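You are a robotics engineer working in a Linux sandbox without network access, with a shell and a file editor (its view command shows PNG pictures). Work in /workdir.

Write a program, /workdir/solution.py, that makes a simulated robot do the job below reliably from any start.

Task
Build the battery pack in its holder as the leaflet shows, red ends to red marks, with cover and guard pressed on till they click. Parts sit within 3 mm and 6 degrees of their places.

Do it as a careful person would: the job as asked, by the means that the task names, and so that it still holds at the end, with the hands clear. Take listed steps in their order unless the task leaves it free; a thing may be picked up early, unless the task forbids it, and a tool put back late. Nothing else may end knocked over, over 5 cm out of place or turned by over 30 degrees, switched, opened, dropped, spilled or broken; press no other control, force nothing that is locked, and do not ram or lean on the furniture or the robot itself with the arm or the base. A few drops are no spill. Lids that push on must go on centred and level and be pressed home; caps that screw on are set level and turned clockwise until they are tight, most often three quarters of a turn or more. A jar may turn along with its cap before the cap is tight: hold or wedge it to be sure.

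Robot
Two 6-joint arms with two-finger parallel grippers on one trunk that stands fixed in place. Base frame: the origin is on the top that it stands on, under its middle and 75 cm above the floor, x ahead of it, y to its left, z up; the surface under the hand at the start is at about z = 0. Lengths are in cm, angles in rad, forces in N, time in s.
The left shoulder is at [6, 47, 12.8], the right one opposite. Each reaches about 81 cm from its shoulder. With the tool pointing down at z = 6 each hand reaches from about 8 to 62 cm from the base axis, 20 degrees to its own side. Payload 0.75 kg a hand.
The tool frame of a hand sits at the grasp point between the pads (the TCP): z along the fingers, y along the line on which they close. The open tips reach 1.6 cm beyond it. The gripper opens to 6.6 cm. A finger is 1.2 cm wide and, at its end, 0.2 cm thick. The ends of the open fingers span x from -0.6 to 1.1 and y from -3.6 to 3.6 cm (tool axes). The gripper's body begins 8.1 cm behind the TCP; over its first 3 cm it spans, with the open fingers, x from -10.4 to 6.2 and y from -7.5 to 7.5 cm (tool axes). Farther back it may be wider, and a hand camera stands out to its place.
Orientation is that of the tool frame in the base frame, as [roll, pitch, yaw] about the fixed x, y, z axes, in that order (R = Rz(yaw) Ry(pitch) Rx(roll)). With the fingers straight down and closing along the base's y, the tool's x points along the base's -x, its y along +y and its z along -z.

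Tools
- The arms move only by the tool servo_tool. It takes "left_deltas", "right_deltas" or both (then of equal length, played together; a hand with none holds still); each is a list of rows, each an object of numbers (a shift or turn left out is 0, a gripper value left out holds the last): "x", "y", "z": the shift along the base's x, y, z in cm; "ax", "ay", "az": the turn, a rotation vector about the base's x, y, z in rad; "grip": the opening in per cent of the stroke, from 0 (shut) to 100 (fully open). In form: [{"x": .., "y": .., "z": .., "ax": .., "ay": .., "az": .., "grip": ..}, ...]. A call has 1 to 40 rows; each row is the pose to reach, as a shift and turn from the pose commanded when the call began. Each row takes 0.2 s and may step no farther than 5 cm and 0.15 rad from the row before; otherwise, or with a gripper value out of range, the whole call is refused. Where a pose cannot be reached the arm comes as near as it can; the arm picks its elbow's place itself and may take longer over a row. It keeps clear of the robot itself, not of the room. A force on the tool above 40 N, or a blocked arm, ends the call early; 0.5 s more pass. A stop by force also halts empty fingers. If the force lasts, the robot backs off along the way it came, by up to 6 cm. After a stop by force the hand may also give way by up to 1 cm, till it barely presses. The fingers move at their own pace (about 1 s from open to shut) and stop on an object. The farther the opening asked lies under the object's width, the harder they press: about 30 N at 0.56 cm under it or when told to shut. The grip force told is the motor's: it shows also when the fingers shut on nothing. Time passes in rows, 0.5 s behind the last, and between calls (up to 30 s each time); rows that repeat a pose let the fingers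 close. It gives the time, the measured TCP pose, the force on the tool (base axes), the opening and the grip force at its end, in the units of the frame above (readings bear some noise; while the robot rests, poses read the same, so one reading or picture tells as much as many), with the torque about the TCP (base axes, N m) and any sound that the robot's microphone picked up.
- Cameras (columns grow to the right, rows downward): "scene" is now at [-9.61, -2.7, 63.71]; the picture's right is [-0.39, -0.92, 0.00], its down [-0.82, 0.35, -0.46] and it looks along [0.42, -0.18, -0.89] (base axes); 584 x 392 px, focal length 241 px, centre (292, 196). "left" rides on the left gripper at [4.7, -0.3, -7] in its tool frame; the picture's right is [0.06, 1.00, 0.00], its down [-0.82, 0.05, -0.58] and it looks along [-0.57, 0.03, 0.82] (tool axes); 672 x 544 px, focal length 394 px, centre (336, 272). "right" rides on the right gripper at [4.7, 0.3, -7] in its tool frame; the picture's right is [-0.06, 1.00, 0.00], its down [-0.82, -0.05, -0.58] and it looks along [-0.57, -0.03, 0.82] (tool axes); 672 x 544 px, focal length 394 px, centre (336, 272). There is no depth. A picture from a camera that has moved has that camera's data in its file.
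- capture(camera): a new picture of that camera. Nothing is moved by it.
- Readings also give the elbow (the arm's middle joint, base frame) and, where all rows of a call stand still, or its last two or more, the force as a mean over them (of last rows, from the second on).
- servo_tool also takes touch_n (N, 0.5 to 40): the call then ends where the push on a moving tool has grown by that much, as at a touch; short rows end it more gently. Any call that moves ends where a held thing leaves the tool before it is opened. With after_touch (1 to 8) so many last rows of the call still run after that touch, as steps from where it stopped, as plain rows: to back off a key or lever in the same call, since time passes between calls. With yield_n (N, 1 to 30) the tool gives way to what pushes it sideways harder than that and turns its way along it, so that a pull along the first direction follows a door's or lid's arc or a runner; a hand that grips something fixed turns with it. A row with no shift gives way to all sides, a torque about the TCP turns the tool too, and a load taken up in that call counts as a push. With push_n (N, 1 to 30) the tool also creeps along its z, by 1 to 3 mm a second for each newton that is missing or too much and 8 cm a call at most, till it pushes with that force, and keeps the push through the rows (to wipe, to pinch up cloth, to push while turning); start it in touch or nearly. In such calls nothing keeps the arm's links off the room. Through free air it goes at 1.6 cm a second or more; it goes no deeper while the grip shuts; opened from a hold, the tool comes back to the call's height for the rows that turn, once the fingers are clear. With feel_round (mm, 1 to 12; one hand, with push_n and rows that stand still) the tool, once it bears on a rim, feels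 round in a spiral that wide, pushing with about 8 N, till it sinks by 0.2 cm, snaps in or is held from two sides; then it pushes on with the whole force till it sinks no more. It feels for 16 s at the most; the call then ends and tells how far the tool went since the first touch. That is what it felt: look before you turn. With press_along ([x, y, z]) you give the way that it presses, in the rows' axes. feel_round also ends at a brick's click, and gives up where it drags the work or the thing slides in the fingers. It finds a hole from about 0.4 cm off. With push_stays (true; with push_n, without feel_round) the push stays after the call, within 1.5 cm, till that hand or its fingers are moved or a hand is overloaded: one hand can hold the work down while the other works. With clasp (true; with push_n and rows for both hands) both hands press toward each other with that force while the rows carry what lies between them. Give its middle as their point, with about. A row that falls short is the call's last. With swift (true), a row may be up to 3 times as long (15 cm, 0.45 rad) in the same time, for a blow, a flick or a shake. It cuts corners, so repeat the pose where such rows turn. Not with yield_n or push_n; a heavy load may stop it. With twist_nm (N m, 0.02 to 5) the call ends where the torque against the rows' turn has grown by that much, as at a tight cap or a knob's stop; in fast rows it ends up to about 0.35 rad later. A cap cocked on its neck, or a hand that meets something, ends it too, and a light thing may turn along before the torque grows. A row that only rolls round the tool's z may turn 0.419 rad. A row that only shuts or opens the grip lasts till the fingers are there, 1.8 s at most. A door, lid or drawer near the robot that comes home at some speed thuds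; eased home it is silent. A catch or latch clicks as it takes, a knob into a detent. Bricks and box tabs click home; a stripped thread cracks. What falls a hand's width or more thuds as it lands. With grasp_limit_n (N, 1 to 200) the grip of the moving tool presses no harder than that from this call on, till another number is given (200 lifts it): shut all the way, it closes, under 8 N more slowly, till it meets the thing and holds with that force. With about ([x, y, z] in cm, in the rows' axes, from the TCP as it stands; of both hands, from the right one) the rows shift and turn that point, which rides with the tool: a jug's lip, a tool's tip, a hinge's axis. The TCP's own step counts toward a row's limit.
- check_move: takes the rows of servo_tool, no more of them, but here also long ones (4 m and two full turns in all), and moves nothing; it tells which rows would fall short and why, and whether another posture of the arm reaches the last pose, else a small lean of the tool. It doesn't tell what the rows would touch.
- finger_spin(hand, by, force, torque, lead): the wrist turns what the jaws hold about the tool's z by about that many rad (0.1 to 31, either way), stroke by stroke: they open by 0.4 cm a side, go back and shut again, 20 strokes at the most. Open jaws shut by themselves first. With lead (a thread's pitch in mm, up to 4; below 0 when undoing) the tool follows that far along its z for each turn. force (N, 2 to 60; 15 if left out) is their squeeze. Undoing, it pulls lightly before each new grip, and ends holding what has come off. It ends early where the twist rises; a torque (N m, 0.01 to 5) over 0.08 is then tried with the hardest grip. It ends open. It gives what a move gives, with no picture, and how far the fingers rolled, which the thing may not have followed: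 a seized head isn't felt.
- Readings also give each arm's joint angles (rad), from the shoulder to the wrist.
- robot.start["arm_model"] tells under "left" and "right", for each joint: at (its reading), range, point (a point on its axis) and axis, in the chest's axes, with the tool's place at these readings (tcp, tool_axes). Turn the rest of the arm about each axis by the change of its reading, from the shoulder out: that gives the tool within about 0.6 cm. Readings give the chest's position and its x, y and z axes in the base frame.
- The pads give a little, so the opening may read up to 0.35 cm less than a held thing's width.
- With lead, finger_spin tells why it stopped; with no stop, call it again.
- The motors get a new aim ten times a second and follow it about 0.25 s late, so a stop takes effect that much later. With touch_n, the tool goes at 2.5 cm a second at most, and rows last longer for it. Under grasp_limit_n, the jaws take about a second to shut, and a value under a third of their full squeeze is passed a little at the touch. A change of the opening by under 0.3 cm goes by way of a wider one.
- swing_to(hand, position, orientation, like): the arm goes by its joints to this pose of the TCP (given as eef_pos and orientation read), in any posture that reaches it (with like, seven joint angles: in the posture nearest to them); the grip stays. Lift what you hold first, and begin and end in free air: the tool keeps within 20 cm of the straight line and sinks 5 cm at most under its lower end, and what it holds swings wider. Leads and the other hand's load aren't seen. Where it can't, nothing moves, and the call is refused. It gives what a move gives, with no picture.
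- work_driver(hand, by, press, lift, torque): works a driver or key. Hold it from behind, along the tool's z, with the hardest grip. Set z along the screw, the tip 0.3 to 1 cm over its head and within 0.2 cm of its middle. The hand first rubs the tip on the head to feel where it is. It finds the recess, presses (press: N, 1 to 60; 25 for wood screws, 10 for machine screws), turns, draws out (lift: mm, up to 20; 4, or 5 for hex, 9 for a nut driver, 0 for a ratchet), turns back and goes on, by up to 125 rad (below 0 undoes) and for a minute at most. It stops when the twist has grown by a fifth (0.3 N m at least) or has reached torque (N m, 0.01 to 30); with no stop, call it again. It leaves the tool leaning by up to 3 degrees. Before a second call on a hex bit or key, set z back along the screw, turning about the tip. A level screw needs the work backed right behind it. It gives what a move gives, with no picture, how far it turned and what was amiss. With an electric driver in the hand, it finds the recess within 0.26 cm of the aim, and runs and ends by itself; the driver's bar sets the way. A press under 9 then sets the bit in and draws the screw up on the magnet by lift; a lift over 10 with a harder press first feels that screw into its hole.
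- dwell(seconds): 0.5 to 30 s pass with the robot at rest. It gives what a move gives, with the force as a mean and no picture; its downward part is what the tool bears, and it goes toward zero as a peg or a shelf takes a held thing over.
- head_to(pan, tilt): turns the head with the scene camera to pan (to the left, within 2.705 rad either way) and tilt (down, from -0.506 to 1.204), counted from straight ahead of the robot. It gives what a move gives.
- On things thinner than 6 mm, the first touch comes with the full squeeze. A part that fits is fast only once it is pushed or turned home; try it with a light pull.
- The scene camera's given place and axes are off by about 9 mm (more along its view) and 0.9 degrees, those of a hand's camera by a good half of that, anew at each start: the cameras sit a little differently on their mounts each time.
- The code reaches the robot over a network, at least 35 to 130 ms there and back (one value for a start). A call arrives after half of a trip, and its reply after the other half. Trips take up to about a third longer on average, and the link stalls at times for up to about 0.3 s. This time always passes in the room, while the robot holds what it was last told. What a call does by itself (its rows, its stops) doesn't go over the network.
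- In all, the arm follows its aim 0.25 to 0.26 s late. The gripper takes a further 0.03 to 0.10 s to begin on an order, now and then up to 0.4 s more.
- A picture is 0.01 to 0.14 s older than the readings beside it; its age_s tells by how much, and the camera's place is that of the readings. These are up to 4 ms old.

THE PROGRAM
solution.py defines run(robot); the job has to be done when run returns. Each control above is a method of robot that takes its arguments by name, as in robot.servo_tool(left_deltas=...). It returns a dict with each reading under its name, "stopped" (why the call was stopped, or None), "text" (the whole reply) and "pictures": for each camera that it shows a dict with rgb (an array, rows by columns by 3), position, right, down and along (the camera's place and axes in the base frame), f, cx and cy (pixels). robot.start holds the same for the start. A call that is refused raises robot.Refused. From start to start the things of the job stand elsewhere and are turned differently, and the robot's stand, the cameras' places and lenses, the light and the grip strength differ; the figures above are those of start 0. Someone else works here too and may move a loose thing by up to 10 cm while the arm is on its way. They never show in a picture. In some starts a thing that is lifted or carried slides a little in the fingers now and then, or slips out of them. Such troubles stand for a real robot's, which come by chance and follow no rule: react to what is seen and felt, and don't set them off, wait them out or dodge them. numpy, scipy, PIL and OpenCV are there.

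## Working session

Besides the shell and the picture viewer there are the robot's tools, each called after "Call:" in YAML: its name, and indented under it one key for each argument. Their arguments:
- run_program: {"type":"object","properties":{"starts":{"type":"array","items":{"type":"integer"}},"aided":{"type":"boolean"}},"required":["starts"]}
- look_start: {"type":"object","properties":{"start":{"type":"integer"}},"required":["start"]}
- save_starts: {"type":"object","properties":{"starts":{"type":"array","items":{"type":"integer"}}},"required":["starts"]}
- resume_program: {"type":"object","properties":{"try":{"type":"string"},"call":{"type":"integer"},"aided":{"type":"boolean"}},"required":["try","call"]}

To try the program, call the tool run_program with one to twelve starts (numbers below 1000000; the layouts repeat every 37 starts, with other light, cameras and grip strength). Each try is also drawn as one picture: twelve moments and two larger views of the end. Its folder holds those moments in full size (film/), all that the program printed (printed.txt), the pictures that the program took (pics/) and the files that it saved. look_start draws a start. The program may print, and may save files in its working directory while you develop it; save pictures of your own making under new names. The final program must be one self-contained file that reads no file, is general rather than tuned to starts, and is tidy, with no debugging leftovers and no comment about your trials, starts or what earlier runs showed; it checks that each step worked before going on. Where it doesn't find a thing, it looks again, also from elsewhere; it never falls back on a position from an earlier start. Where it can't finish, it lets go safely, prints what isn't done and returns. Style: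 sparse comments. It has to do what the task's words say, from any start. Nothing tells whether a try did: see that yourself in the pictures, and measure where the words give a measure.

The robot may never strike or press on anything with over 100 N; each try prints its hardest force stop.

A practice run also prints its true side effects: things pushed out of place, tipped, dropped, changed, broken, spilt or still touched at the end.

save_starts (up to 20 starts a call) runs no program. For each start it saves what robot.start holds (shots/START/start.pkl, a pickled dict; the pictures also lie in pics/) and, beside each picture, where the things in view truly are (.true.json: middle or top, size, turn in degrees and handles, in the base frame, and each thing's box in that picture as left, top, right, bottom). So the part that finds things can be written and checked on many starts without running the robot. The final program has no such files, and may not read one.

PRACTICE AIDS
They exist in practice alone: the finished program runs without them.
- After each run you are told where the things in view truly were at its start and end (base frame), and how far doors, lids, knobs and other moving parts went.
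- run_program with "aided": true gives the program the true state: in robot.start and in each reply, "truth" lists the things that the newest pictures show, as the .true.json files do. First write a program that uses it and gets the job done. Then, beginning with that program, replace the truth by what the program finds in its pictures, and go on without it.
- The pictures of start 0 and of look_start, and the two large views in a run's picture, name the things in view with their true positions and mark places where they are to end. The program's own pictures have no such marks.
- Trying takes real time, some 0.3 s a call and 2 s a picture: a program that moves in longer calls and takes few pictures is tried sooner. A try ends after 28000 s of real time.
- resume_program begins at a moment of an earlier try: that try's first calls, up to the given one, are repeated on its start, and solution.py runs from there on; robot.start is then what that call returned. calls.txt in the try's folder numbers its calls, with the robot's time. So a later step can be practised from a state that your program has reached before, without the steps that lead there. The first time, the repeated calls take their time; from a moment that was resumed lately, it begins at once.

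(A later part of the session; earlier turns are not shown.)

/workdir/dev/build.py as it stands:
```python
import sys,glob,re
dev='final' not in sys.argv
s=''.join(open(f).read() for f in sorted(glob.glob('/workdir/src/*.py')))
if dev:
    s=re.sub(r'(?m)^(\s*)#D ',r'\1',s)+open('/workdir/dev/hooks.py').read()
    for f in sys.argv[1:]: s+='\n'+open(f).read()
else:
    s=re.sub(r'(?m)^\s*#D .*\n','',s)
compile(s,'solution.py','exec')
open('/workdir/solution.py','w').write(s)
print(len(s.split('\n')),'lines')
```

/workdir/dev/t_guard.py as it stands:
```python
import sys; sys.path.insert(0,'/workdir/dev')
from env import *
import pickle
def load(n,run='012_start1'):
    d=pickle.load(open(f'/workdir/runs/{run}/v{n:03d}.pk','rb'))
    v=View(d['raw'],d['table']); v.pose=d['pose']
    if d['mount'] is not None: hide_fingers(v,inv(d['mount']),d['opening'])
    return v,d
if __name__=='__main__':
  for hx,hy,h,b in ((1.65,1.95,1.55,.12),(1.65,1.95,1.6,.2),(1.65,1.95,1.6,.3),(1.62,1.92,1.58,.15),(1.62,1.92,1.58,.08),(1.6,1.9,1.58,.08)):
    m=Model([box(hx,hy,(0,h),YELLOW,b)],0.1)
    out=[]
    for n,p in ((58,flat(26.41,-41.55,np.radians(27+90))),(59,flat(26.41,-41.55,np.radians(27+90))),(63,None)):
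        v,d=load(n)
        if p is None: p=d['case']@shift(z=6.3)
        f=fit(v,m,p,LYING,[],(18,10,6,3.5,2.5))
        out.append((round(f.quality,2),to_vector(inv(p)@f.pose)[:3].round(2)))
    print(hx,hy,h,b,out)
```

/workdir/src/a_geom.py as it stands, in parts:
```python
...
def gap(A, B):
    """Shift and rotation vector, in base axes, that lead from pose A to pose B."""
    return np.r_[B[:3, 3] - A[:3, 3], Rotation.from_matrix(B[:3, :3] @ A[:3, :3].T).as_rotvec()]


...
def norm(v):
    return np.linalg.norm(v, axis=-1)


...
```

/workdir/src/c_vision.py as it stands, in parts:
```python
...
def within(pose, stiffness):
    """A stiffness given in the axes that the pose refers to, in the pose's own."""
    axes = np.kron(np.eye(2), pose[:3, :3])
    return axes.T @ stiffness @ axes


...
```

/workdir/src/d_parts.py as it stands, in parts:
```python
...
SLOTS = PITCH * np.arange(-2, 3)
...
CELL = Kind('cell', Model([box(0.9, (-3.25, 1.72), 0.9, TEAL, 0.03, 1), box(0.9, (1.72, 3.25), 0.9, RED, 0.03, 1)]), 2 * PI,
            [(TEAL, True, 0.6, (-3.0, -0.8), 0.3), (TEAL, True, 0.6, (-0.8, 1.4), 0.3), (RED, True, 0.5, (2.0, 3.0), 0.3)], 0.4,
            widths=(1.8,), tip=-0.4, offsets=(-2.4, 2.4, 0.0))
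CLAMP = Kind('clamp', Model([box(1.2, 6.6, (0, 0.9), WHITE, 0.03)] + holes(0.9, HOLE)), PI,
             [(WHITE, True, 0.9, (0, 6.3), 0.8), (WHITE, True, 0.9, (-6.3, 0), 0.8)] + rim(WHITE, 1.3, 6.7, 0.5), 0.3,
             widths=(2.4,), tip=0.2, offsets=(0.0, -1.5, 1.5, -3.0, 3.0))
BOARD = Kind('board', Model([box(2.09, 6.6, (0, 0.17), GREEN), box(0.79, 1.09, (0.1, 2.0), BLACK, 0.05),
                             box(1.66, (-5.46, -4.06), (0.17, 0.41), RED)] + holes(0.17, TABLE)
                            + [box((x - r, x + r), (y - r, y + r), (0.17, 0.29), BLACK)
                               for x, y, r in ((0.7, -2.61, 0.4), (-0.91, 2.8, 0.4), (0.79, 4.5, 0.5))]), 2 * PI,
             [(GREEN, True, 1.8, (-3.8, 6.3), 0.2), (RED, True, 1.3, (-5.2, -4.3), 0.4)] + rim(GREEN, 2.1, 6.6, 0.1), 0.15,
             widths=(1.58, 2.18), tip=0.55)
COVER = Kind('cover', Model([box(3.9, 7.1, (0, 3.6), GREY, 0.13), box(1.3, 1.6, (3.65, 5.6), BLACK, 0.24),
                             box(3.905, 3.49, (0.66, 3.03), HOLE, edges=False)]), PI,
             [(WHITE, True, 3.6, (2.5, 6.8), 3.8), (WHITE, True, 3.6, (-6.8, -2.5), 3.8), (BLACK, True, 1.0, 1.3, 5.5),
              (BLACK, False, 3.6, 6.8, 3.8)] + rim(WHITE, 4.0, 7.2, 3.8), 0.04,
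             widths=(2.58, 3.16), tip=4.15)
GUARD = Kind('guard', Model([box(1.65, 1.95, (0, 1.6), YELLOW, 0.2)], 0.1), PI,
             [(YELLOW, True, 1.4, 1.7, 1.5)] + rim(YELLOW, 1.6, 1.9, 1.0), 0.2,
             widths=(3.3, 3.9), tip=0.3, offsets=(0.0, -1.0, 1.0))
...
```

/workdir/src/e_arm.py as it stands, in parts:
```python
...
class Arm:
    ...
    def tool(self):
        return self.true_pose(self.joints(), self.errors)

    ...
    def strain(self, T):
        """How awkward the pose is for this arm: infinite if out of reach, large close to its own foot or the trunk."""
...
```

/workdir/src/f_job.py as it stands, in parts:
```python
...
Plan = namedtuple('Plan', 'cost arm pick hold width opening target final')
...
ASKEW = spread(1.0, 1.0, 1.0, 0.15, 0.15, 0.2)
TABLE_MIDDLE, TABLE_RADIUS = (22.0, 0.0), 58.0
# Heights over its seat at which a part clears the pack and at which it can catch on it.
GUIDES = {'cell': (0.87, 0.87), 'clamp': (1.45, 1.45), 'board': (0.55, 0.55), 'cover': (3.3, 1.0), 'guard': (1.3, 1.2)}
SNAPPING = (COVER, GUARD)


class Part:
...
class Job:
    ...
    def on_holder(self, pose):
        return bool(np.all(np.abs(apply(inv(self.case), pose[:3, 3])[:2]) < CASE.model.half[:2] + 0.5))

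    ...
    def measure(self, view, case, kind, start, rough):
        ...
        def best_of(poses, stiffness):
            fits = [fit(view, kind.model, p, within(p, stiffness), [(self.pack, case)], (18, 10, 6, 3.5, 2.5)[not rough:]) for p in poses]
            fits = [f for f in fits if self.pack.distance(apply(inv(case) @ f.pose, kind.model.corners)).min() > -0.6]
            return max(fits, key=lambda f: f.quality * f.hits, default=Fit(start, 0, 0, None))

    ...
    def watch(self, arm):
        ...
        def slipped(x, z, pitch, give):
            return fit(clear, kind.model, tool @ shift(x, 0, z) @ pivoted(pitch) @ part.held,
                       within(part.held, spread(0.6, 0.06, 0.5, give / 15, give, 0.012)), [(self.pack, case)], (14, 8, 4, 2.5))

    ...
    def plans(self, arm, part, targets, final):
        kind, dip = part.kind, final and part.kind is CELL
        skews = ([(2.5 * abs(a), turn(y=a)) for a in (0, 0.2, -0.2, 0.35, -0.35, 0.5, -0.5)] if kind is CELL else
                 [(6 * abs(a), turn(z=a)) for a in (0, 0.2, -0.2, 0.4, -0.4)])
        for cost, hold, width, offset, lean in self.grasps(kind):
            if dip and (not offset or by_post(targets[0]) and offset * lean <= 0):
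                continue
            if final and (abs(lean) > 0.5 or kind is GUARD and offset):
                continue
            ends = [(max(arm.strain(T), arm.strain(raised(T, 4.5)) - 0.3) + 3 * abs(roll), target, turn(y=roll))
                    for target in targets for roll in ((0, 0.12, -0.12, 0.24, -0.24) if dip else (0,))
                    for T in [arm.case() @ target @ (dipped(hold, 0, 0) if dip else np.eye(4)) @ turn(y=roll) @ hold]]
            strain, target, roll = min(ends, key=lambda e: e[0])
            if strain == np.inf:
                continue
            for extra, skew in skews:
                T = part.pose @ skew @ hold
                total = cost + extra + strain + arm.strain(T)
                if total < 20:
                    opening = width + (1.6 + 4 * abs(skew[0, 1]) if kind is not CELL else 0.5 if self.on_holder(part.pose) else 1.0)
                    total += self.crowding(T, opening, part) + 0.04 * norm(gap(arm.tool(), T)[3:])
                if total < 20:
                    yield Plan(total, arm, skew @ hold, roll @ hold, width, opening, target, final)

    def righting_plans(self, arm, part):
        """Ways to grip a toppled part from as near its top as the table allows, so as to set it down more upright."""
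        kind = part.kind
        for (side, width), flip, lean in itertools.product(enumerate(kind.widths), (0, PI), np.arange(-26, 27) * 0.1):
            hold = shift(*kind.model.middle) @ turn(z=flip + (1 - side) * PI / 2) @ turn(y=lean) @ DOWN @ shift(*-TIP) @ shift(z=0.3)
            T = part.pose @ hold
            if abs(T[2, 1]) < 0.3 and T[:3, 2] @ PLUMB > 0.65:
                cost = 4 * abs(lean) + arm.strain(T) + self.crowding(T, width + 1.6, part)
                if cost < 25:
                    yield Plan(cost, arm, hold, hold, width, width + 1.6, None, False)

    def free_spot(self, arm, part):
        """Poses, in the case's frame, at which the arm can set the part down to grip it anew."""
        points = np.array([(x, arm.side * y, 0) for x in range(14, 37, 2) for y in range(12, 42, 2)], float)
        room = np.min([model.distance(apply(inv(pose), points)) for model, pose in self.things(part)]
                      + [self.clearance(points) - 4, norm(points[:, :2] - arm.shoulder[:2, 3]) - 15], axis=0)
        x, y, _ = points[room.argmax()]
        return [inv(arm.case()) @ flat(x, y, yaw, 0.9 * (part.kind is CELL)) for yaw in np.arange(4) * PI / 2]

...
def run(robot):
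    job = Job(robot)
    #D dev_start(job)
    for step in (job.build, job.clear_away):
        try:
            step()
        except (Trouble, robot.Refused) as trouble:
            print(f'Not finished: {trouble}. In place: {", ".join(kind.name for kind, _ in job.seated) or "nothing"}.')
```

```bash
cd /workdir && cat src/e_arm.py
```

```text
# ---------------------------------------------------------------- arms

DOWN = turn(y=PI)
# The left arm's joint ranges, with the first narrowed to the table in front.
JOINT_RANGES = np.array([(-2.4, 1.0), (-1.815, 1.221), (0.6, 3.106), (-3.054, 3.054), (0.25, 2.199), (-3.054, 3.054)])
LEAST_REVERSAL = np.array([0.002, 0.003, 0.003, 0.0015, 0.0015, 0.003])
FRICTION = 2.8
OPEN, TIP, WRIST, PLUMB = 6.6, np.array([0.37, 0.0, 1.6]), np.array([0.0, 0.0, -19.97]), np.array([0.0, 0.0, -1.0])
# Expected errors of the joints' zeros, the arm's foot, the fingers' place on the wrist and the case's x, y and yaw.
ERROR_SIGMA = np.r_[0.015, 0.015, 0.015, 0.05, 0.03, 0.03, [0.3] * 3, [0.009] * 3, [0.08] * 3, [0.004] * 3, 3.0, 3.0, 0.1]


class Trouble(Exception):
    pass


class Dropped(Exception):
    pass


def joints_to_pose(q):
    return (turn(z=q[0]) @ turn(y=q[1]) @ shift(6, 0, 30) @ turn(y=q[2]) @ shift(z=30)
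            @ turn(z=q[3]) @ turn(y=q[4]) @ turn(z=q[5]) @ shift(*-WRIST))


def pose_to_joints(T):
    """Joint angles for a tool pose in the shoulder's frame; out of reach, the elbow comes out straight."""
    wrist, upper, offset = apply(T, WRIST), np.hypot(6, 30), np.arctan2(6, 30)
    d, waist, slope = norm(wrist), np.arctan2(wrist[1], wrist[0]), np.arctan2(norm(wrist[:2]), wrist[2])
    first = slope - np.arccos(np.clip((upper ** 2 + d * d - 900) / (2 * upper * d), -1, 1))
    second = slope + np.arccos(np.clip((900 + d * d - upper ** 2) / (60 * d), -1, 1))
    M = inv(turn(z=waist) @ turn(y=second)) @ T
    return np.array([waist, first - offset, second - first + offset,
                     np.arctan2(M[1, 2], M[0, 2]), np.arccos(np.clip(M[2, 2], -1, 1)), np.arctan2(M[2, 1], -M[2, 0])])


def between(A, B, share):
    return moved(A, gap(A, B) * share)


def pivoted(angle):
    """A turn about the line between the fingertips."""
    return shift(*TIP) @ turn(y=angle) @ shift(*-TIP)


def line(A, B, step=2.5):
    v = gap(A, B)
    count = int(max(norm(v[:3]) / step, norm(v[3:]) / 0.11)) + 1
    return [between(A, B, (i + 1) / count) for i in range(count)]


def rows_to(start, targets, most_turn, opening=None):
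    """Rows for up to 40 of the targets, as far as they stay within most_turn of start."""
    grip = {} if opening is None else {'grip': float(np.clip(opening / OPEN * 100, 0, 100))}
    rows, last = [], np.zeros(3)
    for T in targets[:40]:
        v = gap(start, T)
        last = min((v[3:], v[3:] - 2 * PI * unit(v[3:])), key=lambda w: norm(w - last))
        if norm(last) > most_turn:
            break
        rows.append(dict(zip(('x', 'y', 'z', 'ax', 'ay', 'az'), map(float, np.r_[v[:3], last])), **grip))
    return rows


def hand_points(opening):
    """Points on the outside of the fingers, the gripper's body and its camera, in the tool frame."""
    h = np.array([0, 0.8, 1.6, 2.6, 4, 6, 8])
    fingers = [np.column_stack([x, side * np.minimum(opening / 2 + 0.2 + 0.44 * h, 7.5), 1.6 - h])
               for x in (-0.12 - 0.37 * h, 0.37 - 0.08 * h, 0.86 + 0.2 * h) for side in (-1, 1)]
    body = [(x, side * y, z) for side in (-1, 1)
            for x, y, z in ((-10.4, 3, -8.1), (-5, 7.5, -8.1), (3, 7.5, -8.1), (7.5, 2.2, -6.5), (3.5, 2.2, -6))]
    return np.vstack(fingers + [body])


class Link:
    """The robot with its latest readings, and a count of the clicks heard."""

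    def __init__(self, robot):
        self.robot, self.reply, self.clicks = robot, robot.start, 0

    def listen(self, reply):
        self.clicks += any(sound in reply['text'] for sound in ('snap', 'click'))
        return reply

    def servo(self, **arguments):
        self.reply = self.listen(self.robot.servo_tool(**arguments))
        #D dev_servo(self, arguments)
        #D if self.reply['stopped'] or any(w in self.reply['text'].lower() for w in ('sound','click','thud','hear')): log('REPLY', self.reply['stopped'], [l for l in self.reply['text'].split('\n') if any(w in l.lower() for w in ('sound','click','thud','hear'))])
        return self.reply['stopped']

    def picture(self, camera):
        return self.listen(self.robot.capture(camera=camera))['pictures'][camera]


class Arm:
    """One arm. Poses are true ones: the readings corrected by what its camera has shown of the case."""

    def __init__(self, link, name):
        self.link, self.name, self.side = link, name, 1 if name == 'left' else -1
        self.shoulder = shift(6, 47 * self.side, 12.8)
        self.low, self.high = np.sort(JOINT_RANGES.T * [self.side, 1, 1, 1, 1, 1], axis=0)
        self.home = self.shoulder @ shift(19, 0, 2) @ DOWN
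        self.errors, self.sightings, self.case_guess = np.zeros(len(ERROR_SIGMA)), [], np.eye(4)
        self.slack, self.load = np.zeros(6), None
        view = View(link.reply['pictures'][name])
        self.table, self.finger_views = None, []
        self.mount = self.told_mount = inv(self.reading()) @ view.pose
        self.fit_fingers(view)

    def reading(self):
        T = shift(*self.link.reply[self.name + '_eef_pos'])
        T[:3, :3] = Rotation.from_euler('xyz', self.link.reply[self.name + '_orientation']).as_matrix()
        return T

    def opening(self):
        return self.link.reply[self.name + '_gripper_width']

    def force(self):
        return np.array(self.link.reply[self.name + '_wrist_force'])

    def joints(self):
        return pose_to_joints(inv(self.shoulder) @ self.reading())

    def true_pose(self, q, e):
        return self.shoulder @ to_pose(e[6:12]) @ joints_to_pose(q + e[:6]) @ to_pose(e[12:18])

    def tool(self):
        return self.true_pose(self.joints(), self.errors)

    def case(self, e=None):
        return self.case_guess @ flat(*(self.errors if e is None else e)[18:])

    def aim(self, T):
        """The joint readings at which the tool is at T."""
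        e = self.errors
        return pose_to_joints(inv(self.shoulder @ to_pose(e[6:12])) @ T @ inv(to_pose(e[12:18]))) - e[:6]

    def fit_fingers(self, view):
        """Finds where the camera really sits on the hand from the fingers' outlines."""
        self.finger_views.append((view, self.opening()))
        prior, fits = inv(self.told_mount), []
        for T in [inv(self.mount)] + [shift(z=z) @ prior for z in (-0.8, 0.8)]:
            for reach in (45, 30, 18, 9, 4, 2.5):
                edges = [FingerEdges(v, T, opening, reach) for v, opening in self.finger_views]
                T, _ = adjust(edges, T, prior, spread(0.5, 0.5, 0.5, 0.004, 0.004, 0.004), reach)
            fits.append((sum((e.weight * (np.abs(e.misses(T)) < 0.7)).sum() for e in edges), T))
        self.mount = inv(max(fits, key=lambda f: f[0])[1])
        #D log(self.name, 'fingers', [int(f[0]) for f in fits], 'of', 140 * len(edges), to_vector(prior @ self.mount) * DEG)

    def look(self):
        view = View(self.link.picture(self.name), self.table)
        if self.table is None:
            self.table = view.table
        if self.load is None and len(self.finger_views) < 5:
            self.fit_fingers(copy.deepcopy(view))
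        view.pose = self.tool() @ self.mount
        hide_fingers(view, inv(self.mount), self.opening())
        #D dev_view(self, view)
        return view

    def calibrate(self, view, found):
        """Takes in a sighting of the case and moves the view to where the camera then is."""
        scatter = np.linalg.inv(0.3 * found.told + 1e-3 * np.eye(6)) + np.linalg.inv(spread(*[0.05] * 3, *[0.003] * 3))
        self.sightings.append((self.joints(), inv(found.pose) @ view.pose, np.linalg.cholesky(np.linalg.inv(scatter)).T))
        recent = self.sightings[:4] + self.sightings[4:][-8:]

        def misses(e):
            return np.concatenate([e / ERROR_SIGMA] + [
                trust @ to_vector(seen @ inv(self.true_pose(q, e) @ self.mount) @ self.case(e)) for q, seen, trust in recent])

        for _ in range(3 if len(recent) < 5 else 1):
            miss = misses(self.errors)
            slope = np.column_stack([misses(self.errors + 1e-6 * d) - miss for d in np.eye(len(ERROR_SIGMA))]) * 1e6
            self.errors = self.errors - np.linalg.lstsq(slope, miss, rcond=None)[0]
        view.pose = self.tool() @ self.mount
        #D log('  calib', self.name, 'chi', round(norm(misses(self.errors)), 1), 'local', to_vector(inv(self.case()) @ view.pose @ inv(self.sightings[-1][1])) * DEG, *(['dq', self.errors[:6] * 57.3, 'case', self.case()[:2, 3]] if len(recent) < 5 else []))
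        return view.pose @ inv(self.sightings[-1][1])

    def strain(self, T):
        """How awkward the pose is for this arm: infinite if out of reach, large close to its own foot or the trunk."""
        q = self.aim(T)
        if np.any(q < self.low + 0.05) or np.any(q > self.high - 0.07):
            return np.inf
        room = norm(apply(inv(self.shoulder) @ T, [0, 0, -5])[:2]) - 2 * min(1.0, abs(np.sin(q[5])) / 0.7)
        trunk = norm(apply(T, [(-9, 0, -9), (6, 0, -7), (0, 6, -8), (0, -6, -8)])[:, :2]).min()
        return (3 * max(0, 1.0 - q[2]) + 10 * max(0, 0.82 - q[2]) + 3 * max(0, abs(q[5]) - 2.75)
                + 0.3 * max(0, 16.5 - room) + 2 * max(0, 14.6 - room) + 0.4 * max(0, 7 - trunk))

    def can(self, path):
        """Whether the robot finds the path in reach and clear of itself."""
        picks = np.unique(np.linspace(0, len(path) - 1, 40).round().astype(int))
        rows = rows_to(self.reading(), [self.shoulder @ joints_to_pose(self.aim(path[i])) for i in picks], 5.2)
        try:
            text = self.link.robot.check_move(**{self.name + '_deltas': rows})['text']
        except self.link.robot.Refused:
            #D log('CHECK refused')
            return False
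        #D if 'fall short' in text: log('CHECK', len(rows), text[:60], '...', text[text.find('('):][:150])
        return 'fall short' not in text

    def leaning(self, T, way=PLUMB):
        """T, leant slightly about the fingertips so that the wrist need only move along way: the big joints stick."""
        tips, wrist = apply(T, [TIP, WRIST])
        aside = apply(self.tool(), WRIST) - wrist
        aside -= (aside @ way) * way
        if norm(aside) > 0.35:
            return T
        return shift(*tips) @ turn(*np.cross(wrist - tips, aside) / norm(wrist - tips) ** 2) @ shift(*-tips) @ T

    def servo(self, rows):
        """Plays the rows; gives whether they ran to their end."""
        stopped = self.link.servo(**{self.name + '_deltas': rows})
        if stopped:
            self.slack = np.zeros(6)
        if self.load is not None and self.opening() < self.load.width - 0.6:
            raise Dropped
        return not stopped

    def move(self, path, opening=None, least=LEAST_REVERSAL):
        """Follows the path from where the tool is, taking up each joint's friction whenever it reverses."""
        start, turned, slack, targets = self.reading(), self.joints(), self.slack, []
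        play = np.array([3, 8 + 0.19 * norm(start[:2, 3] - self.shoulder[:2, 3]), 4.5, 2, 2.5, 2.5]) / 1000
        for T in path:
            q = self.aim(T)
            turns = np.abs(q - turned) > least
            slack = np.where(turns, np.sign(q - turned), slack)
            turned = np.where(turns | ((q - turned) * slack >= 0), q, turned)
            targets += line(targets[-1] if targets else start, self.shoulder @ joints_to_pose(turned + play * (slack - self.slack)), 4.8)
        self.slack = slack
        targets.append(targets[-1])
        while targets:
            rows = rows_to(start, targets, 2.9, opening)
            if not self.servo(rows):
                return False
            start, targets = targets[len(rows) - 1], targets[len(rows):]
        return True

    def grip(self, opening):
        self.servo(rows_to(DOWN, [DOWN] * 4, 1, opening))

    def unbend(self):
        """Lifts the hand by the shoulder and turns the joints back from their limits."""
        q = self.joints()
        run = np.clip(q - [0, 0.2, 0, 0, 0, 0], self.low + 0.25, self.high - 0.25) - q
        self.move([self.true_pose(q + share * run, self.errors) for share in np.linspace(0.2, 1, 5)])

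    def settle(self, T, within, tries, way=PLUMB):
        """Corrects the tool toward T; along way it may stay a little off."""
        for _ in range(tries):
            along = gap(T, self.tool())[:3] @ way
            goal = self.leaning(shift(*way * along * (abs(along) < 0.25)) @ T, way)
            v = gap(self.tool(), goal)
            if norm(v[:3]) < within and norm(v[3:]) < 0.006 + 0.05 * within:
                break
            self.move(line(self.tool(), goal))
        #D if within < 0.2: log('  settle', _, gap(self.tool(), T) * DEG)

    def creep(self, goal, limit, step, way=PLUMB, steer=True):
        """Goes to goal along way in short steps till a force resists or something clicks; gives the distance left."""
        clicks = self.link.clicks
        for _ in range(int(norm(gap(self.tool(), goal)[:3]) / step + limit / 2) + 4):
            here = self.tool()
            left = gap(here, goal)[:3] @ way
            if left < 0.05 or self.link.clicks > clicks:
                break
            ahead = self.leaning(shift(*-way * max(0, left - step)) @ goal, way) if steer else shift(*way * min(left, step)) @ here
            if not self.move([ahead], least=LEAST_REVERSAL * (1 if steer else 0.2)):
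                break
            stalled = gap(here, self.tool())[:3] @ way < 0.6 * min(left, step)
            #D log('  creep', gap(self.tool(), goal) * DEG, 'F', self.force(), 'w', self.opening())
            if -self.force() @ way - FRICTION > limit + 4 * (not stalled):
                break
        return gap(self.tool(), goal)[:3] @ way

    def thread(self, goal):
        """Goes down to goal till something resists, taking each step only once the fingertips are well in line."""
        for attempt in range(16):
            off = apply(goal, TIP) - apply(self.tool(), TIP)
            #D log('  thread', off, 'F', self.force())
            if off[2] > -0.05 or attempt and self.force()[2] > FRICTION + 3.5:
                break
            if norm(off[:2]) > 0.06 + 0.004 * attempt:
                self.move([self.leaning(raised(goal, -off[2] - 0.02))])
            else:
                self.move([raised(self.tool(), -0.2)], least=0.2 * LEAST_REVERSAL)

    def sweep(self, A, B):
        """A straight path on which the tool turns the way that its wrist can."""
        ends = []
        for T in (A, B):
            q, axis = self.aim(T), np.cross(PLUMB, T[:3, 2])
            tilt = unit(axis) * np.arccos(np.clip(-T[2, 2], -1, 1))
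            yaw = yaw_of(turn(*-tilt) @ T @ DOWN)
            ends.append(np.r_[T[:3, 3], tilt[:2], q[0] - q[5] + wrap(yaw - q[0] + q[5])])
        run = ends[1] - ends[0]
        count = int(max(norm(run[:3]) / 2.5, norm(run[3:]) / 0.1)) + 1
        return [shift(*v[:3]) @ turn(*v[3:5]) @ turn(z=v[5]) @ DOWN
                for v in ends[0] + np.outer(np.arange(1, count + 1) / count, run)]

    def facing(self, point, spin, back, aside, far):
        """The tool pointing at a point from far away, leant back toward the shoulder and aside, and spun about itself."""
        waist = np.arctan2(*(point[:2] - self.shoulder[:2, 3])[::-1])
        return shift(*point) @ turn(z=waist) @ turn(aside, -back) @ turn(z=spin) @ DOWN @ shift(z=-far)

    def bulk(self, T, swing=0.0):
        """Points on the hand and its load, which may swing this far between the pads."""
        points = [apply(T, hand_points(OPEN if self.load is None else self.opening()))]
        if self.load is not None:
            points += [apply(T @ pivoted(a) @ self.load.held, self.load.kind.model.corners) for a in (-swing, swing)]
        return np.vstack(points)

    def above(self, T, rise):
        """T raised by as much as rise asks for it, and drawn in or out as far as the reach demands."""
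        high = raised(T, max(0.0, rise(self, T)))
        out = unit((T[:3, 3] - self.shoulder[:3, 3]) * [1, 1, 0])
        return min((shift(*(out * d)) @ high for d in (0, -1, -2, -3, -4.5, 1.5, 3)),
                   key=lambda U: self.strain(U) + 0.7 * norm(U[:3, 3] - high[:3, 3]))

    def crossings(self, A, B):
        """Paths from A to B: the straight one, one by the joints and some by way of open places."""
        straight, a, b = self.sweep(A, B), self.aim(A), self.aim(B)
        yield straight
        yield [self.true_pose(q, self.errors) for q in np.linspace(a, b, int(np.abs(b - a).max() / 0.08) + 2)[1:]]
        for (x, y), share in itertools.product(((22, 20), (18, 32), (26, 8)), (0.5, 0.0, 1.0)):
            via = straight[int(share * (len(straight) - 1))].copy()
            q = self.aim(via)
            via[:2, 3] = x, y * self.side
            via = moved(via, np.r_[0, 0, 0, 0, 0, self.aim(via)[0] - q[0]])
            yield self.sweep(A, via) + self.sweep(via, B)

    def routes(self, goal, rise):
        """Paths up from where the tool is, across as high as rise asks, and down to goal."""
        start = self.tool()
        A, B = self.above(start, rise), self.above(goal, rise)
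        for crossing in self.crossings(A, B):
            path, steps = [A] + crossing, np.arange(len(crossing) + 1)
            heights = np.maximum([T[2, 3] + rise(self, T) for T in path], min(A[2, 3], B[2, 3]))
            heights[[0, -1]] = np.maximum(heights[[0, -1]], (A[2, 3], B[2, 3]))
            heights = (heights - 0.7 * np.abs(steps[:, None] - steps)).max(1)
            path = [raised(T, z - T[2, 3]) for T, z in zip(path, heights)]
            yield line(start, path[0]) + path[1:] + line(path[-1], goal)
```

```bash
cd /workdir && cat src/c_vision.py
```

```text
# ---------------------------------------------------------------- pictures

def ramp(v, zero, one):
    return np.clip((v - zero) / (one - zero), 0, 1)


def tone(colour):
    """Colour relative to the table's, with brightness counting a third, since shadows change it."""
    return colour - colour.mean(-1, keepdims=True) * (2 / 3)


def table_colour(pixels, known):
    """The lit table's colour among these pixels; known is its colour in an earlier picture, if any."""
    r, g, b = pixels.T
    colour = PAINT[TABLE] if known is None else known
    for rough in (True, False, False, False) if known is None else (False,):
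        if rough:
            like = (g > 0.7 * r) & (g < 1.02 * r) & (b > 0.4 * r) & (b < 0.8 * r)
        else:
            like = norm(unit(pixels / colour) - unit(np.ones(3))) < 0.035
        like &= (r > 80) & (r < 253)
        if like.sum() >= 600:
            colour = np.median(pixels[like & (r >= np.percentile(r[like], 40))], axis=0)
    return colour


class View:
    """A picture with its camera pose; blind marks the pixels that show the hand's own fingers."""

    def __init__(self, picture, table=None):
        rgb = np.asarray(picture['rgb'], np.float32)
        self.f, self.centre = picture['f'], np.array([picture['cx'], picture['cy']]) - 0.5
        self.pose = shift(*picture['position'])
        axes = np.column_stack([picture[k] for k in ('right', 'down', 'along')])
        self.pose[:3, :3] = Rotation.from_matrix(axes).as_matrix()
        self.blind = self.backdrop = np.zeros(rgb.shape[:2], np.uint8)
        smooth = cv2.GaussianBlur(rgb, (0, 0), 0.7)
        self.table = table_colour(smooth[::4, ::4].reshape(-1, 3), table)
        self.relative = smooth / self.table.astype(np.float32)
        self.tones = tone(self.relative)

    def likeness(self):
        """For each paint, how much each pixel looks like it, from 0 to 1."""
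        r, g, b = np.moveaxis(self.relative, 2, 0)
        light = (r + g + b) / 3
        blue, red, yellow = (b - r) / (b + r + 0.1), (r - g) / (r + g + 0.1), (g - b) / (g + b + 0.1)
        neutral = ramp(np.abs(red), 0.2, 0.1)
        greenish = ramp(red, -0.07, -0.14) * ramp(g, 0.15, 0.3)
        maps = {WHITE: neutral * ramp(blue, 0.025, 0.06) * ramp(light, 0.35, 0.5),
                BLACK: neutral * ramp(light, 0.5, 0.35),
                RED: ramp(red, 0.12, 0.26) * ramp(yellow, 0.3, 0.2),
                TEAL: greenish * ramp(yellow, 0.01, -0.03),
                GREEN: greenish * ramp(yellow, -0.06, -0.025),
                YELLOW: ramp(yellow, 0.2, 0.35) * ramp(np.abs(red), 0.3, 0.2)}
        return {paint: np.where(self.blind, 0.5, m).astype(np.float32) for paint, m in maps.items()}

    def between_fingers(self):
        """The same view for a thing that shows in front of the fingers."""
        view = copy.copy(self)
        view.blind, view.backdrop = self.backdrop, self.blind
        return view

    def pixels(self, in_camera):
        return in_camera[..., :2] / np.maximum(in_camera[..., 2:], 1e-3) * self.f + self.centre

    def project(self, points):
        return self.pixels(apply(inv(self.pose), points))

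    def sees(self, uv, margin=2):
        h, w = self.blind.shape
        u, v = np.round(np.clip(uv, -1, 9999)).astype(int).T
        inside = (u >= margin) & (u < w - margin) & (v >= margin) & (v < h - margin)
        return inside & (self.blind[np.clip(v, 0, h - 1), np.clip(u, 0, w - 1)] == 0)

    def sample(self, layer, uv):
        uv = uv.astype(np.float32)
        return cv2.remap(layer, uv[..., 0], uv[..., 1], cv2.INTER_LINEAR, borderMode=cv2.BORDER_REPLICATE)

    def from_above(self, layer, plane, step, size, unseen):
        """The layer resampled on a square grid in the xy plane of the given frame."""
        T = inv(self.pose) @ plane
        K = np.array([[self.f, 0, self.centre[0]], [0, self.f, self.centre[1]], [0, 0, 1]])
        return cv2.warpPerspective(layer, K @ (T[:3, [0, 1, 3]] * [step, step, 1]), (size, size),
                                   flags=cv2.WARP_INVERSE_MAP | cv2.INTER_LINEAR, borderValue=unseen)

    def expect(self, scene, uv):
        """Depth, paint and tone that the scene, a list of (model, pose), gives at these pixels."""
        rays = np.column_stack([(uv - self.centre) / self.f, np.ones(len(uv))])
        finger = self.sample(self.backdrop, uv[None])[0] > 0 if len(uv) else np.zeros(0, bool)
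        depth, paint, up = np.full(len(uv), np.inf), np.where(finger, BLACK, TABLE), np.ones(len(uv))
        for i, (model, pose) in enumerate(scene):
            T = inv(pose) @ self.pose
            d, p, n = model.cast(T[:3, 3], rays @ T[:3, :3].T)
            nearer = (d < depth) & ~(finger & (i > 0))
            depth[nearer], paint[nearer], up[nearer] = d[nearer], p[nearer], n[nearer] @ pose[2, :3]
        shade = 0.62 + 0.38 * np.clip(up, 0, 1)
        return depth, paint, tone(PAINT[paint] * shade[:, None] / PAINT[TABLE])


def peak_offsets(score, rise, s):
    """Per row, the place of the best score refined on the rise, and that rise."""
    score[:, 1:-1] *= (rise[:, 1:-1] >= rise[:, 2:]) & (rise[:, 1:-1] >= rise[:, :-2])
    best, rows = score[:, 1:-1].argmax(1) + 1, np.arange(len(score))
    a, b, c = rise[rows, best - 1], rise[rows, best], rise[rows, best + 1]
    offset = s[best] + 0.25 * np.clip((c - a) / np.maximum(2 * b - a - c, 1e-6), -1, 1)
    return offset, b * (score[rows, best] > 0)


class Outline:
    """Points of a rigid thing that are matched to edges in a picture, each along its normal there."""
    view = points = normal = target = weight = None

    def misses(self, T):
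        return (self.view.pixels(apply(T, self.points)) * self.normal).sum(1) - self.target

    def slopes(self, T):
        """Derivative of the misses by a small motion of the thing in its own frame."""
        p = apply(T, self.points)
        g = np.column_stack([self.normal, -(self.normal * p[:, :2]).sum(1) / p[:, 2]]) * self.view.f / p[:, 2:]
        g = g @ T[:3, :3]
        return np.column_stack([g, np.cross(self.points, g)])


class Edges(Outline):
    """The edges of a model that should show in a view, matched within reach pixels."""

    def __init__(self, view, model, pose, others, reach):
        self.view = view
        T = inv(view.pose) @ pose
        sharp, exact = model.outline(inv(T)[:3, 3])
        p = apply(T, sharp)
        uv = view.pixels(p)
        along = view.pixels(p + 0.01 * model.tangent @ T[:3, :3].T) - uv
        normal = unit(along)[:, ::-1] * [1, -1]
        index = np.flatnonzero((p[:, 2] > 1) & (norm(along) * p[:, 2] > 0.002 * view.f)
                               & view.sees(uv + 3 * normal) & view.sees(uv - 3 * normal))
        probes = uv[index, None] + np.array([-2.5, -0.4, 0.4, 2.5])[:, None] * normal[index, None]
        depth, paint, colour = view.expect([(model, pose), *others], probes.reshape(-1, 2))
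        depth, paint, sides = depth.reshape(-1, 4), paint.reshape(-1, 4), colour.reshape(-1, 4, 3)[:, 1:3]
        shown = np.abs(depth[:, 1:3].min(1) - p[index, 2]) < 0.12 + 0.5 * np.abs(model.radius[index])
        clean = (paint[:, 0] == paint[:, 1]) & (paint[:, 2] == paint[:, 3])
        crisp = (paint[:, 1] != paint[:, 2]) | (model.bevel[index] < 0.11)
        keep = shown & clean & crisp & (norm(sides[:, 1] - sides[:, 0]) > 0.07)
        self.points, self.normal = exact[index[keep]], normal[index[keep]]
        self.target, self.weight = np.zeros(keep.sum()), np.zeros(keep.sum())
        if keep.any():
            self.match(view.pixels(apply(T, self.points)), sides[keep], reach)

    def match(self, uv, sides, reach):
        view, step = self.view, sides[:, 1] - sides[:, 0]
        s = np.arange(-reach - 3, reach + 3.1, 0.5)
        line = uv[:, None] + s[:, None] * self.normal[:, None]
        across = self.normal[:, None, ::-1] * [1, -1]
        tones = sum(view.sample(view.tones, line + k * across) for k in (-1.2, 0, 1.2)) / 3
        rise = ((tones[:, 7:-5] - tones[:, 5:-7]) * unit(step)[:, None]).sum(2)
        alike = (unit(tones[:, 10:-2] - tones[:, 2:-10]) * unit(step)[:, None]).sum(2) > 0.45
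        wrong = norm(tones[:, 1:-11] - sides[:, :1]) + norm(tones[:, 11:-1] - sides[:, 1:])
        score = np.sqrt(np.maximum(rise, 0)) * np.exp(-(wrong / 0.5) ** 2 - 0.7 * (s[6:-6] / reach) ** 2) * alike
        score *= view.sees(line[:, 6:-6].reshape(-1, 2)).reshape(score.shape)
        offset, strength = peak_offsets(score, rise, s[6:-6])
        self.target = (uv * self.normal).sum(1) + offset
        self.weight = (strength > 0.06 * norm(step)) * np.clip(strength / 0.04, 0, 1) ** 2


FINGER = np.array([(-2.168, 0.566, -4.0), (-0.113, 0.0, 1.6), (0.856, 0.0, 1.64), (0.856, 0.18, 1.64), (1.595, 1.746, -2.0)])


def finger_outlines(opening):
    return [(FINGER + [0, opening / 2, 0]) * [1, side, 1] for side in (-1, 1)]


class FingerEdges(Outline):
    """The silhouettes of the hand's own fingers; T is the tool's pose in the camera."""

    def __init__(self, view, T, opening, reach):
        self.view = view
        points, ahead = [], []
        for side, corners in zip((-1, 1), finger_outlines(opening)):
            for a, count in ((0, 30), (1, 10), (3, 30)):
                run = corners[a + 1] - corners[a]
                points.append(corners[a] + np.linspace(0.06, 0.94, count)[:, None] * run)
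                ahead.append(points[-1] + 0.01 * side * run)
        self.points = np.vstack(points)
        uv = view.pixels(apply(T, self.points))
        self.normal = unit(view.pixels(apply(T, np.vstack(ahead))) - uv)[:, ::-1] * [1, -1]
        s = np.arange(-reach - 3, reach + 3.1, 0.5)
        light = view.sample(view.relative, uv[:, None] + s[:, None] * self.normal[:, None]).mean(2)
        rise = light[:, 7:-5] - light[:, 5:-7]
        offset, strength = peak_offsets(rise * (light[:, :-12] < 0.45) * (light[:, 12:] > 0.6), rise, s[6:-6])
        self.target = (uv * self.normal).sum(1) + offset
        self.weight = 1.0 * ((strength > 0.1) & view.sees(uv, 8))


def hide_fingers(view, T, opening):
    view.blind = view.blind.copy()
    for corners in finger_outlines(opening):
        uv = view.pixels(apply(T, corners))
        inner, outer = uv[0] + 600 * unit(uv[0] - uv[1]), uv[4] + 600 * unit(uv[4] - uv[3])
        cv2.fillPoly(view.blind, [np.round(np.vstack([inner, uv, outer])).astype(np.int32)], 1)
    view.blind = cv2.dilate(view.blind, np.ones((5, 5), np.uint8))


def adjust(outlines, T, prior, stiffness, reach):
    """Moves the pose T onto the matched edges, held toward the prior; gives it and what the edges tell of it."""
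    weight = np.concatenate([o.weight for o in outlines])
    for _ in range(4):
        miss = np.concatenate([o.misses(T) for o in outlines])
        slope = np.vstack([o.slopes(T) for o in outlines])
        w = weight / (1 + (miss / (0.3 * reach)) ** 2) ** 2 / max(1.0, 0.3 * reach) ** 2
        told = (slope.T * w) @ slope
        T = T @ to_pose(-np.linalg.solve(told + stiffness, (slope.T * w) @ miss + stiffness @ to_vector(inv(prior) @ T)))
    return T, told


def spread(*sigma):
    return np.diag(1 / np.square(sigma))


def within(pose, stiffness):
    """A stiffness given in the axes that the pose refers to, in the pose's own."""
    axes = np.kron(np.eye(2), pose[:3, :3])
    return axes.T @ stiffness @ axes


Fit = namedtuple('Fit', 'pose quality hits told')


def fit(view, model, pose, stiffness, others=(), reaches=(12, 7, 4, 2.5), prior=None):
    """The pose of a model in a view; quality is the share of its expected edges that are really there."""
    prior = inv(view.pose) @ (pose if prior is None else prior)
    for reach in reaches:
        edges = Edges(view, model, pose, others, reach)
        T, told = adjust([edges], inv(view.pose) @ pose, prior, stiffness, reach)
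        pose = view.pose @ T
    hits = (np.abs(edges.misses(T)) < 1.2) & (edges.weight > 0)
    return Fit(pose, hits.sum() / (len(hits) + 4), hits.sum(), told)


def spot(view, kind, centre, radius, base=0.0, step=0.3):
    """Poses round centre where the colours look like this kind of thing lying at height base, best first."""
    maps, size, found = view.likeness(), int(2 * radius / step), []
    for yaw in np.arange(0, kind.period - 0.01, PI / 24):
        corner = flat(*centre, yaw, base) @ shift(-radius, -radius)
        score = 1.0
        for paint, wanted, x, y, z in kind.patches:
            (x0, x1), (y0, y1) = span(x), span(y)
            layer = view.from_above(maps[paint], corner @ shift((x0 + x1) / 2, (y0 + y1) / 2, z), step, size, 0.5)
            share = cv2.blur(layer, (int((x1 - x0) / step) | 1, int((y1 - y0) / step) | 1))
            score = score * (share if wanted else 1 - 0.75 * share)
        peaks = (score > kind.least) & (score == cv2.dilate(score, np.ones((7, 7), np.uint8)))
        found += [(score[j, i], corner @ shift(i * step, j * step)) for j, i in zip(*np.nonzero(peaks))]
    poses = []
    for _, pose in sorted(found, key=lambda f: -f[0])[:2000]:
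        if all(np.any(np.abs(apply(inv(p), pose[:3, 3])[:2]) > 1.5 * kind.model.half[:2]) for p in poses):
            poses.append(pose)
    return poses
```

```bash
cd /workdir && python3 - <<'E'
import re
p='src/f_job.py'; s=open(p).read()
old=s[s.index("            for extra, skew in skews:"):s.index("    def righting_plans")]
new='''            for extra, skew in skews:
                T = part.pose @ skew @ hold
                total = cost + extra + strain + arm.strain(T) + 0.04 * norm(gap(arm.tool(), T)[3:])
                opening = width + (1.6 + 4 * abs(skew[0, 1]) if kind is not CELL else 0.5 if self.on_holder(part.pose) else 1.0)
                crowding = self.crowding(T, opening, part) if total < 15 else np.inf
                if crowding < MOST_CROWDING:
                    yield Plan(total + crowding, arm, skew @ hold, roll @ hold, width, opening, target, final)

'''
s=s.replace(old,new)
old=s[s.index("                cost = 4 * abs(lean) + arm.strain(T) + self.crowding(T, width + 1.6, part)"):s.index("    def free_spot")]
new='''                strain, crowding = arm.strain(T), self.crowding(T, width + 1.6, part)
                if strain < 10 and crowding < MOST_CROWDING:
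                    yield Plan(4 * abs(lean) + strain + crowding, arm, hold, hold, width, width + 1.6, None, False)

'''
s=s.replace(old,new)
s=s.replace("TABLE_MIDDLE, TABLE_RADIUS = (22.0, 0.0), 58.0\n","TABLE_MIDDLE, TABLE_RADIUS, MOST_CROWDING = (22.0, 0.0), 58.0, 6.0\n")
s=s.replace("SNAPPING = (COVER, GUARD)\n","SNAPPING = (COVER, GUARD)\nORDER = (CELL,) * len(SLOTS) + (CLAMP, BOARD, COVER, GUARD)\n")
s=s.replace('''            print(f'Not finished: {trouble}. In place: {", ".join(kind.name for kind, _ in job.seated) or "nothing"}.')''',
'''            missing = ', '.join(kind.name for kind in ORDER[len(job.seated):])
            print(f'Stopped: {trouble}. Not put in: {missing or "nothing"}.')''')
s=s.replace("within(p, stiffness)","in_own_axes(p, stiffness)").replace("within(part.held,","in_own_axes(part.held,")
open(p,'w').write(s)
p='src/c_vision.py'; s=open(p).read()
s=s.replace("def within(pose, stiffness):\n    \"\"\"A stiffness given in the axes that the pose refers to, in the pose's own.\"\"\"","def in_own_axes(pose, stiffness):\n    \"\"\"A stiffness given in the axes that the pose refers to, expressed in the pose's own.\"\"\"")
open(p,'w').write(s)
E
grep -n "within(" src/*.py dev/t_topple.py dev/hooks.py dev/x_*.py; cat dev/x_quick.py; cat dev/x_drop.py; cat dev/hooks.py; grep -h "^.*plan " runs/02[4-7]*/printed.txt | awk '{print $3,$5}' | sort -k2 -n | tail -20
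```

```text
dev/t_topple.py:12:        fs=[fit(v,GUARD.model,p,within(p,LYING),[],(18,10,6,3.5,2.5)) for p in poses]
_move = Arm.move
_D = {'done': {}, 'rng': None}


def _drop_move(self, path, opening=None, least=LEAST_REVERSAL):
    if _D['rng'] is None:
        _D['rng'] = np.random.default_rng(int(abs(self.reading()[0, 3]) * 1e4))
    part = self.load
    if part is not None and part.kind is GUARD and part.held[2, 2] < -0.85 and len(path) > 8 and _D['done'].get(part.kind.name, 0) < 2:
        _D['done'][part.kind.name] = _D['done'].get(part.kind.name, 0) + 1
        n = int(_D['rng'].integers(len(path) // 2, len(path) + 1))
        _move(self, path[:n], opening, least)
        log('INJECT', part.kind.name, n, len(path), (self.tool() @ part.held)[:3, 3], 'case', self.case()[:2, 3])
        self.link.servo(**{self.name + '_deltas': rows_to(DOWN, [DOWN] * 2, 1, part.width + 0.8)})
        self.link.servo(**{self.name + '_deltas': rows_to(DOWN, [DOWN] * 4, 1, 0)})
        return _move(self, path[n:n + 1] or path[-1:], opening, least)
    return _move(self, path, opening, least)


def _build(self):
    self.begin()
    for kind, height in ((COVER, 2.0), (GUARD, 6.3)):
        self.fit_part(kind, [flat(0, 0, PI * (self.red_votes[-1] > 0), height)])


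Arm.move = _drop_move
Job.build = _build
_move = Arm.move
_D = {'done': {}, 'rng': None}


def _drop_move(self, path, opening=None, least=LEAST_REVERSAL):
    if _D['rng'] is None:
        _D['rng'] = np.random.default_rng(int(abs(self.reading()[0, 3]) * 1e4))
        _D['cell'] = int(_D['rng'].integers(0, 5))
    part = self.load
    if part is not None and len(path) > 4 and part.kind.name not in _D['done'] and (part.kind is not CELL or len(_S['job'].seated) >= _D['cell']):
        _D['done'][part.kind.name] = 1
        n = int(_D['rng'].integers(1, len(path) + 1))
        _move(self, path[:n], opening, least)
        log('INJECT', part.kind.name, n, len(path), (self.tool() @ part.held)[:3, 3], 'case', self.case()[:2, 3])
        self.link.servo(**{self.name + '_deltas': rows_to(DOWN, [DOWN] * 2, 1, part.width + 0.8)})
        self.link.servo(**{self.name + '_deltas': rows_to(DOWN, [DOWN] * 4, 1, 0)})
        return _move(self, path[n:n + 1] or path[-1:], opening, least)
    return _move(self, path, opening, least)


Arm.move = _drop_move


import pickle as _pk, time as _time
from PIL import Image as _Image
np.set_printoptions(linewidth=200, suppress=True, precision=2)
DEG = np.array([1, 1, 1, 57.3, 57.3, 57.3])
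_S = {'n': 0, 'job': None, 'k': 0}


def log(*a):
    j = _S['job']
    with open('log.txt', 'a') as f:
        print(f"{j.link.reply['time'] if j else 0:6.1f}", *a, file=f)


def dev_start(job):
    _S['job'] = job


def dev_view(arm, view):
    _S['n'] += 1
    view.n = _S['n']
    view.arm = arm
    _pk.dump(dict(rgb=np.clip(view.relative * view.table, 0, 255).astype('u1'), raw=_S.get('raw'), pose=view.pose, table=view.table, blind=np.packbits(view.blind),
                  name=arm and arm.name, mount=arm and arm.mount, case=arm and arm.case(), opening=arm and arm.opening(),
                  held=arm and arm.load and arm.load.held, solids=_S['job'].pack.solids) if False else
             dict(raw=_S.get('raw'), pose=view.pose, table=view.table, name=arm and arm.name, mount=arm and arm.mount, case=arm and arm.case(), opening=arm and arm.opening(),
                  held=arm and arm.load and arm.load.held, solids=_S['job'].pack.solids), open(f"v{view.n:03d}.pk", 'wb'))


_picture = Link.picture


def _pic(self, camera):
    p = _picture(self, camera)
    _S['raw'] = dict(p)
    return p


Link.picture = _pic


def dev_fit(what, view, model, found, others=(), ref=None):
    _S['k'] += 1
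    e = Edges(view, model, found.pose, others, 2.5)
    im = (255 * np.clip(view.relative * view.table / 255, 0, 1) ** 0.7).astype('u1')
    T = inv(view.pose) @ found.pose
    if len(e.points):
        for q, m, w in zip(view.pixels(apply(T, e.points)), e.misses(T), e.weight):
            cv2.circle(im, tuple(int(x) for x in np.round(q)), 1, (0, 255, 0) if w > 0 and abs(m) < 1.2 else (0, 60, 255), -1)
    name = f"f{view.n:03d}_{_S['k']:03d}_{what.replace(' ', '_')}.jpg"
    _Image.fromarray(im[::-1, ::-1]).save(name, quality=88)
    log(f'{what} q={found.quality:.2f} n={found.hits}', name[:8], 'at', found.pose[:3, 3], 'd', None if ref is None else to_vector(inv(ref) @ found.pose) * DEG)


def dev_peek(job, arm, seat):
    view = arm.look()
    part = arm.load
    case = fit(view, job.pack, arm.case(), spread(0.2, 0.2, 0.2, 0.008, 0.008, 0.008), [(part.kind.model, arm.tool() @ part.held)], (10, 6, 3.5, 2.5)).pose
    view = view.between_fingers() if part.kind in (CELL, CLAMP, GUARD) else view
    f = fit(view, part.kind.model, arm.tool() @ part.held, spread(.3, .3, .3, .1, .02, .05), [(job.pack, case)])
    dev_fit('peek ' + part.kind.name, view, part.kind.model, f, [(job.pack, case)], case @ seat)


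def dev_done(job, kind):
    log('DONE', kind.name)


def dev_servo(link, arguments):
    keep = {k: v for k, v in link.reply.items() if k != 'pictures'}
    with open('servo.pk', 'ab') as f:
        _pk.dump((arguments, keep), f)
```

```bash
cd /workdir && sed -i 's/within(p,LYING)/in_own_axes(p,LYING)/' dev/t_topple.py && ls runs | tail -5 && for f in runs/02[0-7]*/; do [ -f $f/log.txt ] && grep -H " plan " $f/log.txt; done | awk '{print $(NF>0?1:1), $0}' | sed -E 's/^runs\/([^/]*)\/+log.txt:[^ ]* .* plan ([a-z]+) ([a-z]+) ([0-9.]+) .*(True|False)$/\4 \1 \2 \3 \5/' | sort -rn | head -30
```

```text
027_start101
027_start93
027_start95
027_start96
027_start97
15.23 027_start101 guard right False
15.19 027_start101 guard left False
15.19 027_start101 guard left False
14.4 023_start86 guard left False
11.72 027_start100 guard left False
11.03 027_start96 guard left False
10.98 027_start96 guard left False
10.51 027_start97 guard right False
9.6 027_start96 guard left False
9.6 027_start96 guard left False
9.6 027_start95 guard right False
9.6 027_start100 guard right False
9.6 027_start100 guard right False
9.6 027_start100 guard left False
7.21 020_start42 guard left True
7.15 020_start42 guard left True
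6.58 027_start95 guard right False
6.57 027_start95 guard right False
5.85 027_start101 guard left True
5.85 027_start101 guard left True
5.57 026_start99 guard right False
5.48 026_start99 guard right False
5.43 026_start99 guard right False
5.05 027_start101 guard left True
5.04 027_start101 guard left True
4.29 025_start98 clamp left True
4.26 027_start97 guard right False
4.1 027_start95 guard right False
4.01 027_start100 guard left False
4.01 026_start98 guard right True
```

```bash
cd /workdir && python3 dev/build.py dev/x_quick.py && cat dev/t_topple.py | head -30 && cat dev/env.py | head -20
```

```text
1611 lines
import sys; sys.path.insert(0,'/workdir/dev')
from t_guard import *
import re,os
from multiprocessing import Pool
def one(a):
    run,n,x,y,z=a
    v,d=load(n,run)
    ps=spot(v,GUARD,(x,y),13 if z is None else 3,z or 0,0.2)[:4]
    out=[]
    for s in ps:
        poses=[s,s@turn(z=PI/2),*guard_on_edge(v,s)]
        fs=[fit(v,GUARD.model,p,in_own_axes(p,LYING),[],(18,10,6,3.5,2.5)) for p in poses]
        b=max(fs,key=lambda f:f.quality)
        if b.quality>0.55:
            P=guard_facing(v,b.pose)
            return run,n,[round(f.quality,2) for f in fs],P[:3,2].round(2),apply(P,GUARD.model.middle).round(2)
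    return run,n,None
if __name__=='__main__':
    for a in [('023_start78',n,27,-20,None) for n in (71,72,73,74)]+[('023_start82',76,18,-35,None)]: print(*one(a))
    jobs=[]
    for dd in sorted(glob.glob('/workdir/runs/02[0-6]_*')):
        run=os.path.basename(dd); inj=k=0
        if not os.path.exists(dd+'/log.txt'): continue
        for l in open(dd+'/log.txt'):
            inj+='INJECT guard' in l
            m=re.search(r'locate guard q=([\d.]+) n=\d+ f(\d+)_\d+ at \[\s*([-\d.]+)\s+([-\d.]+)\s+([-\d.]+)',l)
            if m and float(m[1])>0.55 and k<8: k+=1; jobs.append((inj,(run,int(m[2]),float(m[3]),float(m[4]),float(m[5]))))
    with Pool(2) as p: R=p.map(one,[j[1] for j in jobs])
    marg=[]
    for (inj,_),r in zip(jobs,R):
import sys,glob,pickle,json,time
for f in sorted(glob.glob('/workdir/src/*.py')): exec(compile(open(f).read(),f,'exec'))
from PIL import Image
sys.path.insert(0,'/workdir/dev')
from lay import truth
np.set_printoptions(linewidth=200,suppress=True,precision=3)
NAMES={'cell':'battery cell','clamp':'cell clamp','board':'circuit board','cover':'pack cover','guard':'terminal guard','case':'lower pack case'}
def sheet(ims,out,cols=3,maxw=1800):
    w=max(i.shape[1] for i in ims);h=max(i.shape[0] for i in ims)
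    W=np.zeros((h*((len(ims)+cols-1)//cols),w*cols,3),'u1')
    for k,i in enumerate(ims): W[(k//cols)*h:(k//cols)*h+i.shape[0],(k%cols)*w:(k%cols)*w+i.shape[1]]=i
    if W.shape[1]>maxw: W=cv2.resize(W,None,fx=maxw/W.shape[1],fy=maxw/W.shape[1],interpolation=cv2.INTER_AREA)
    Image.fromarray(W).save(out)
```

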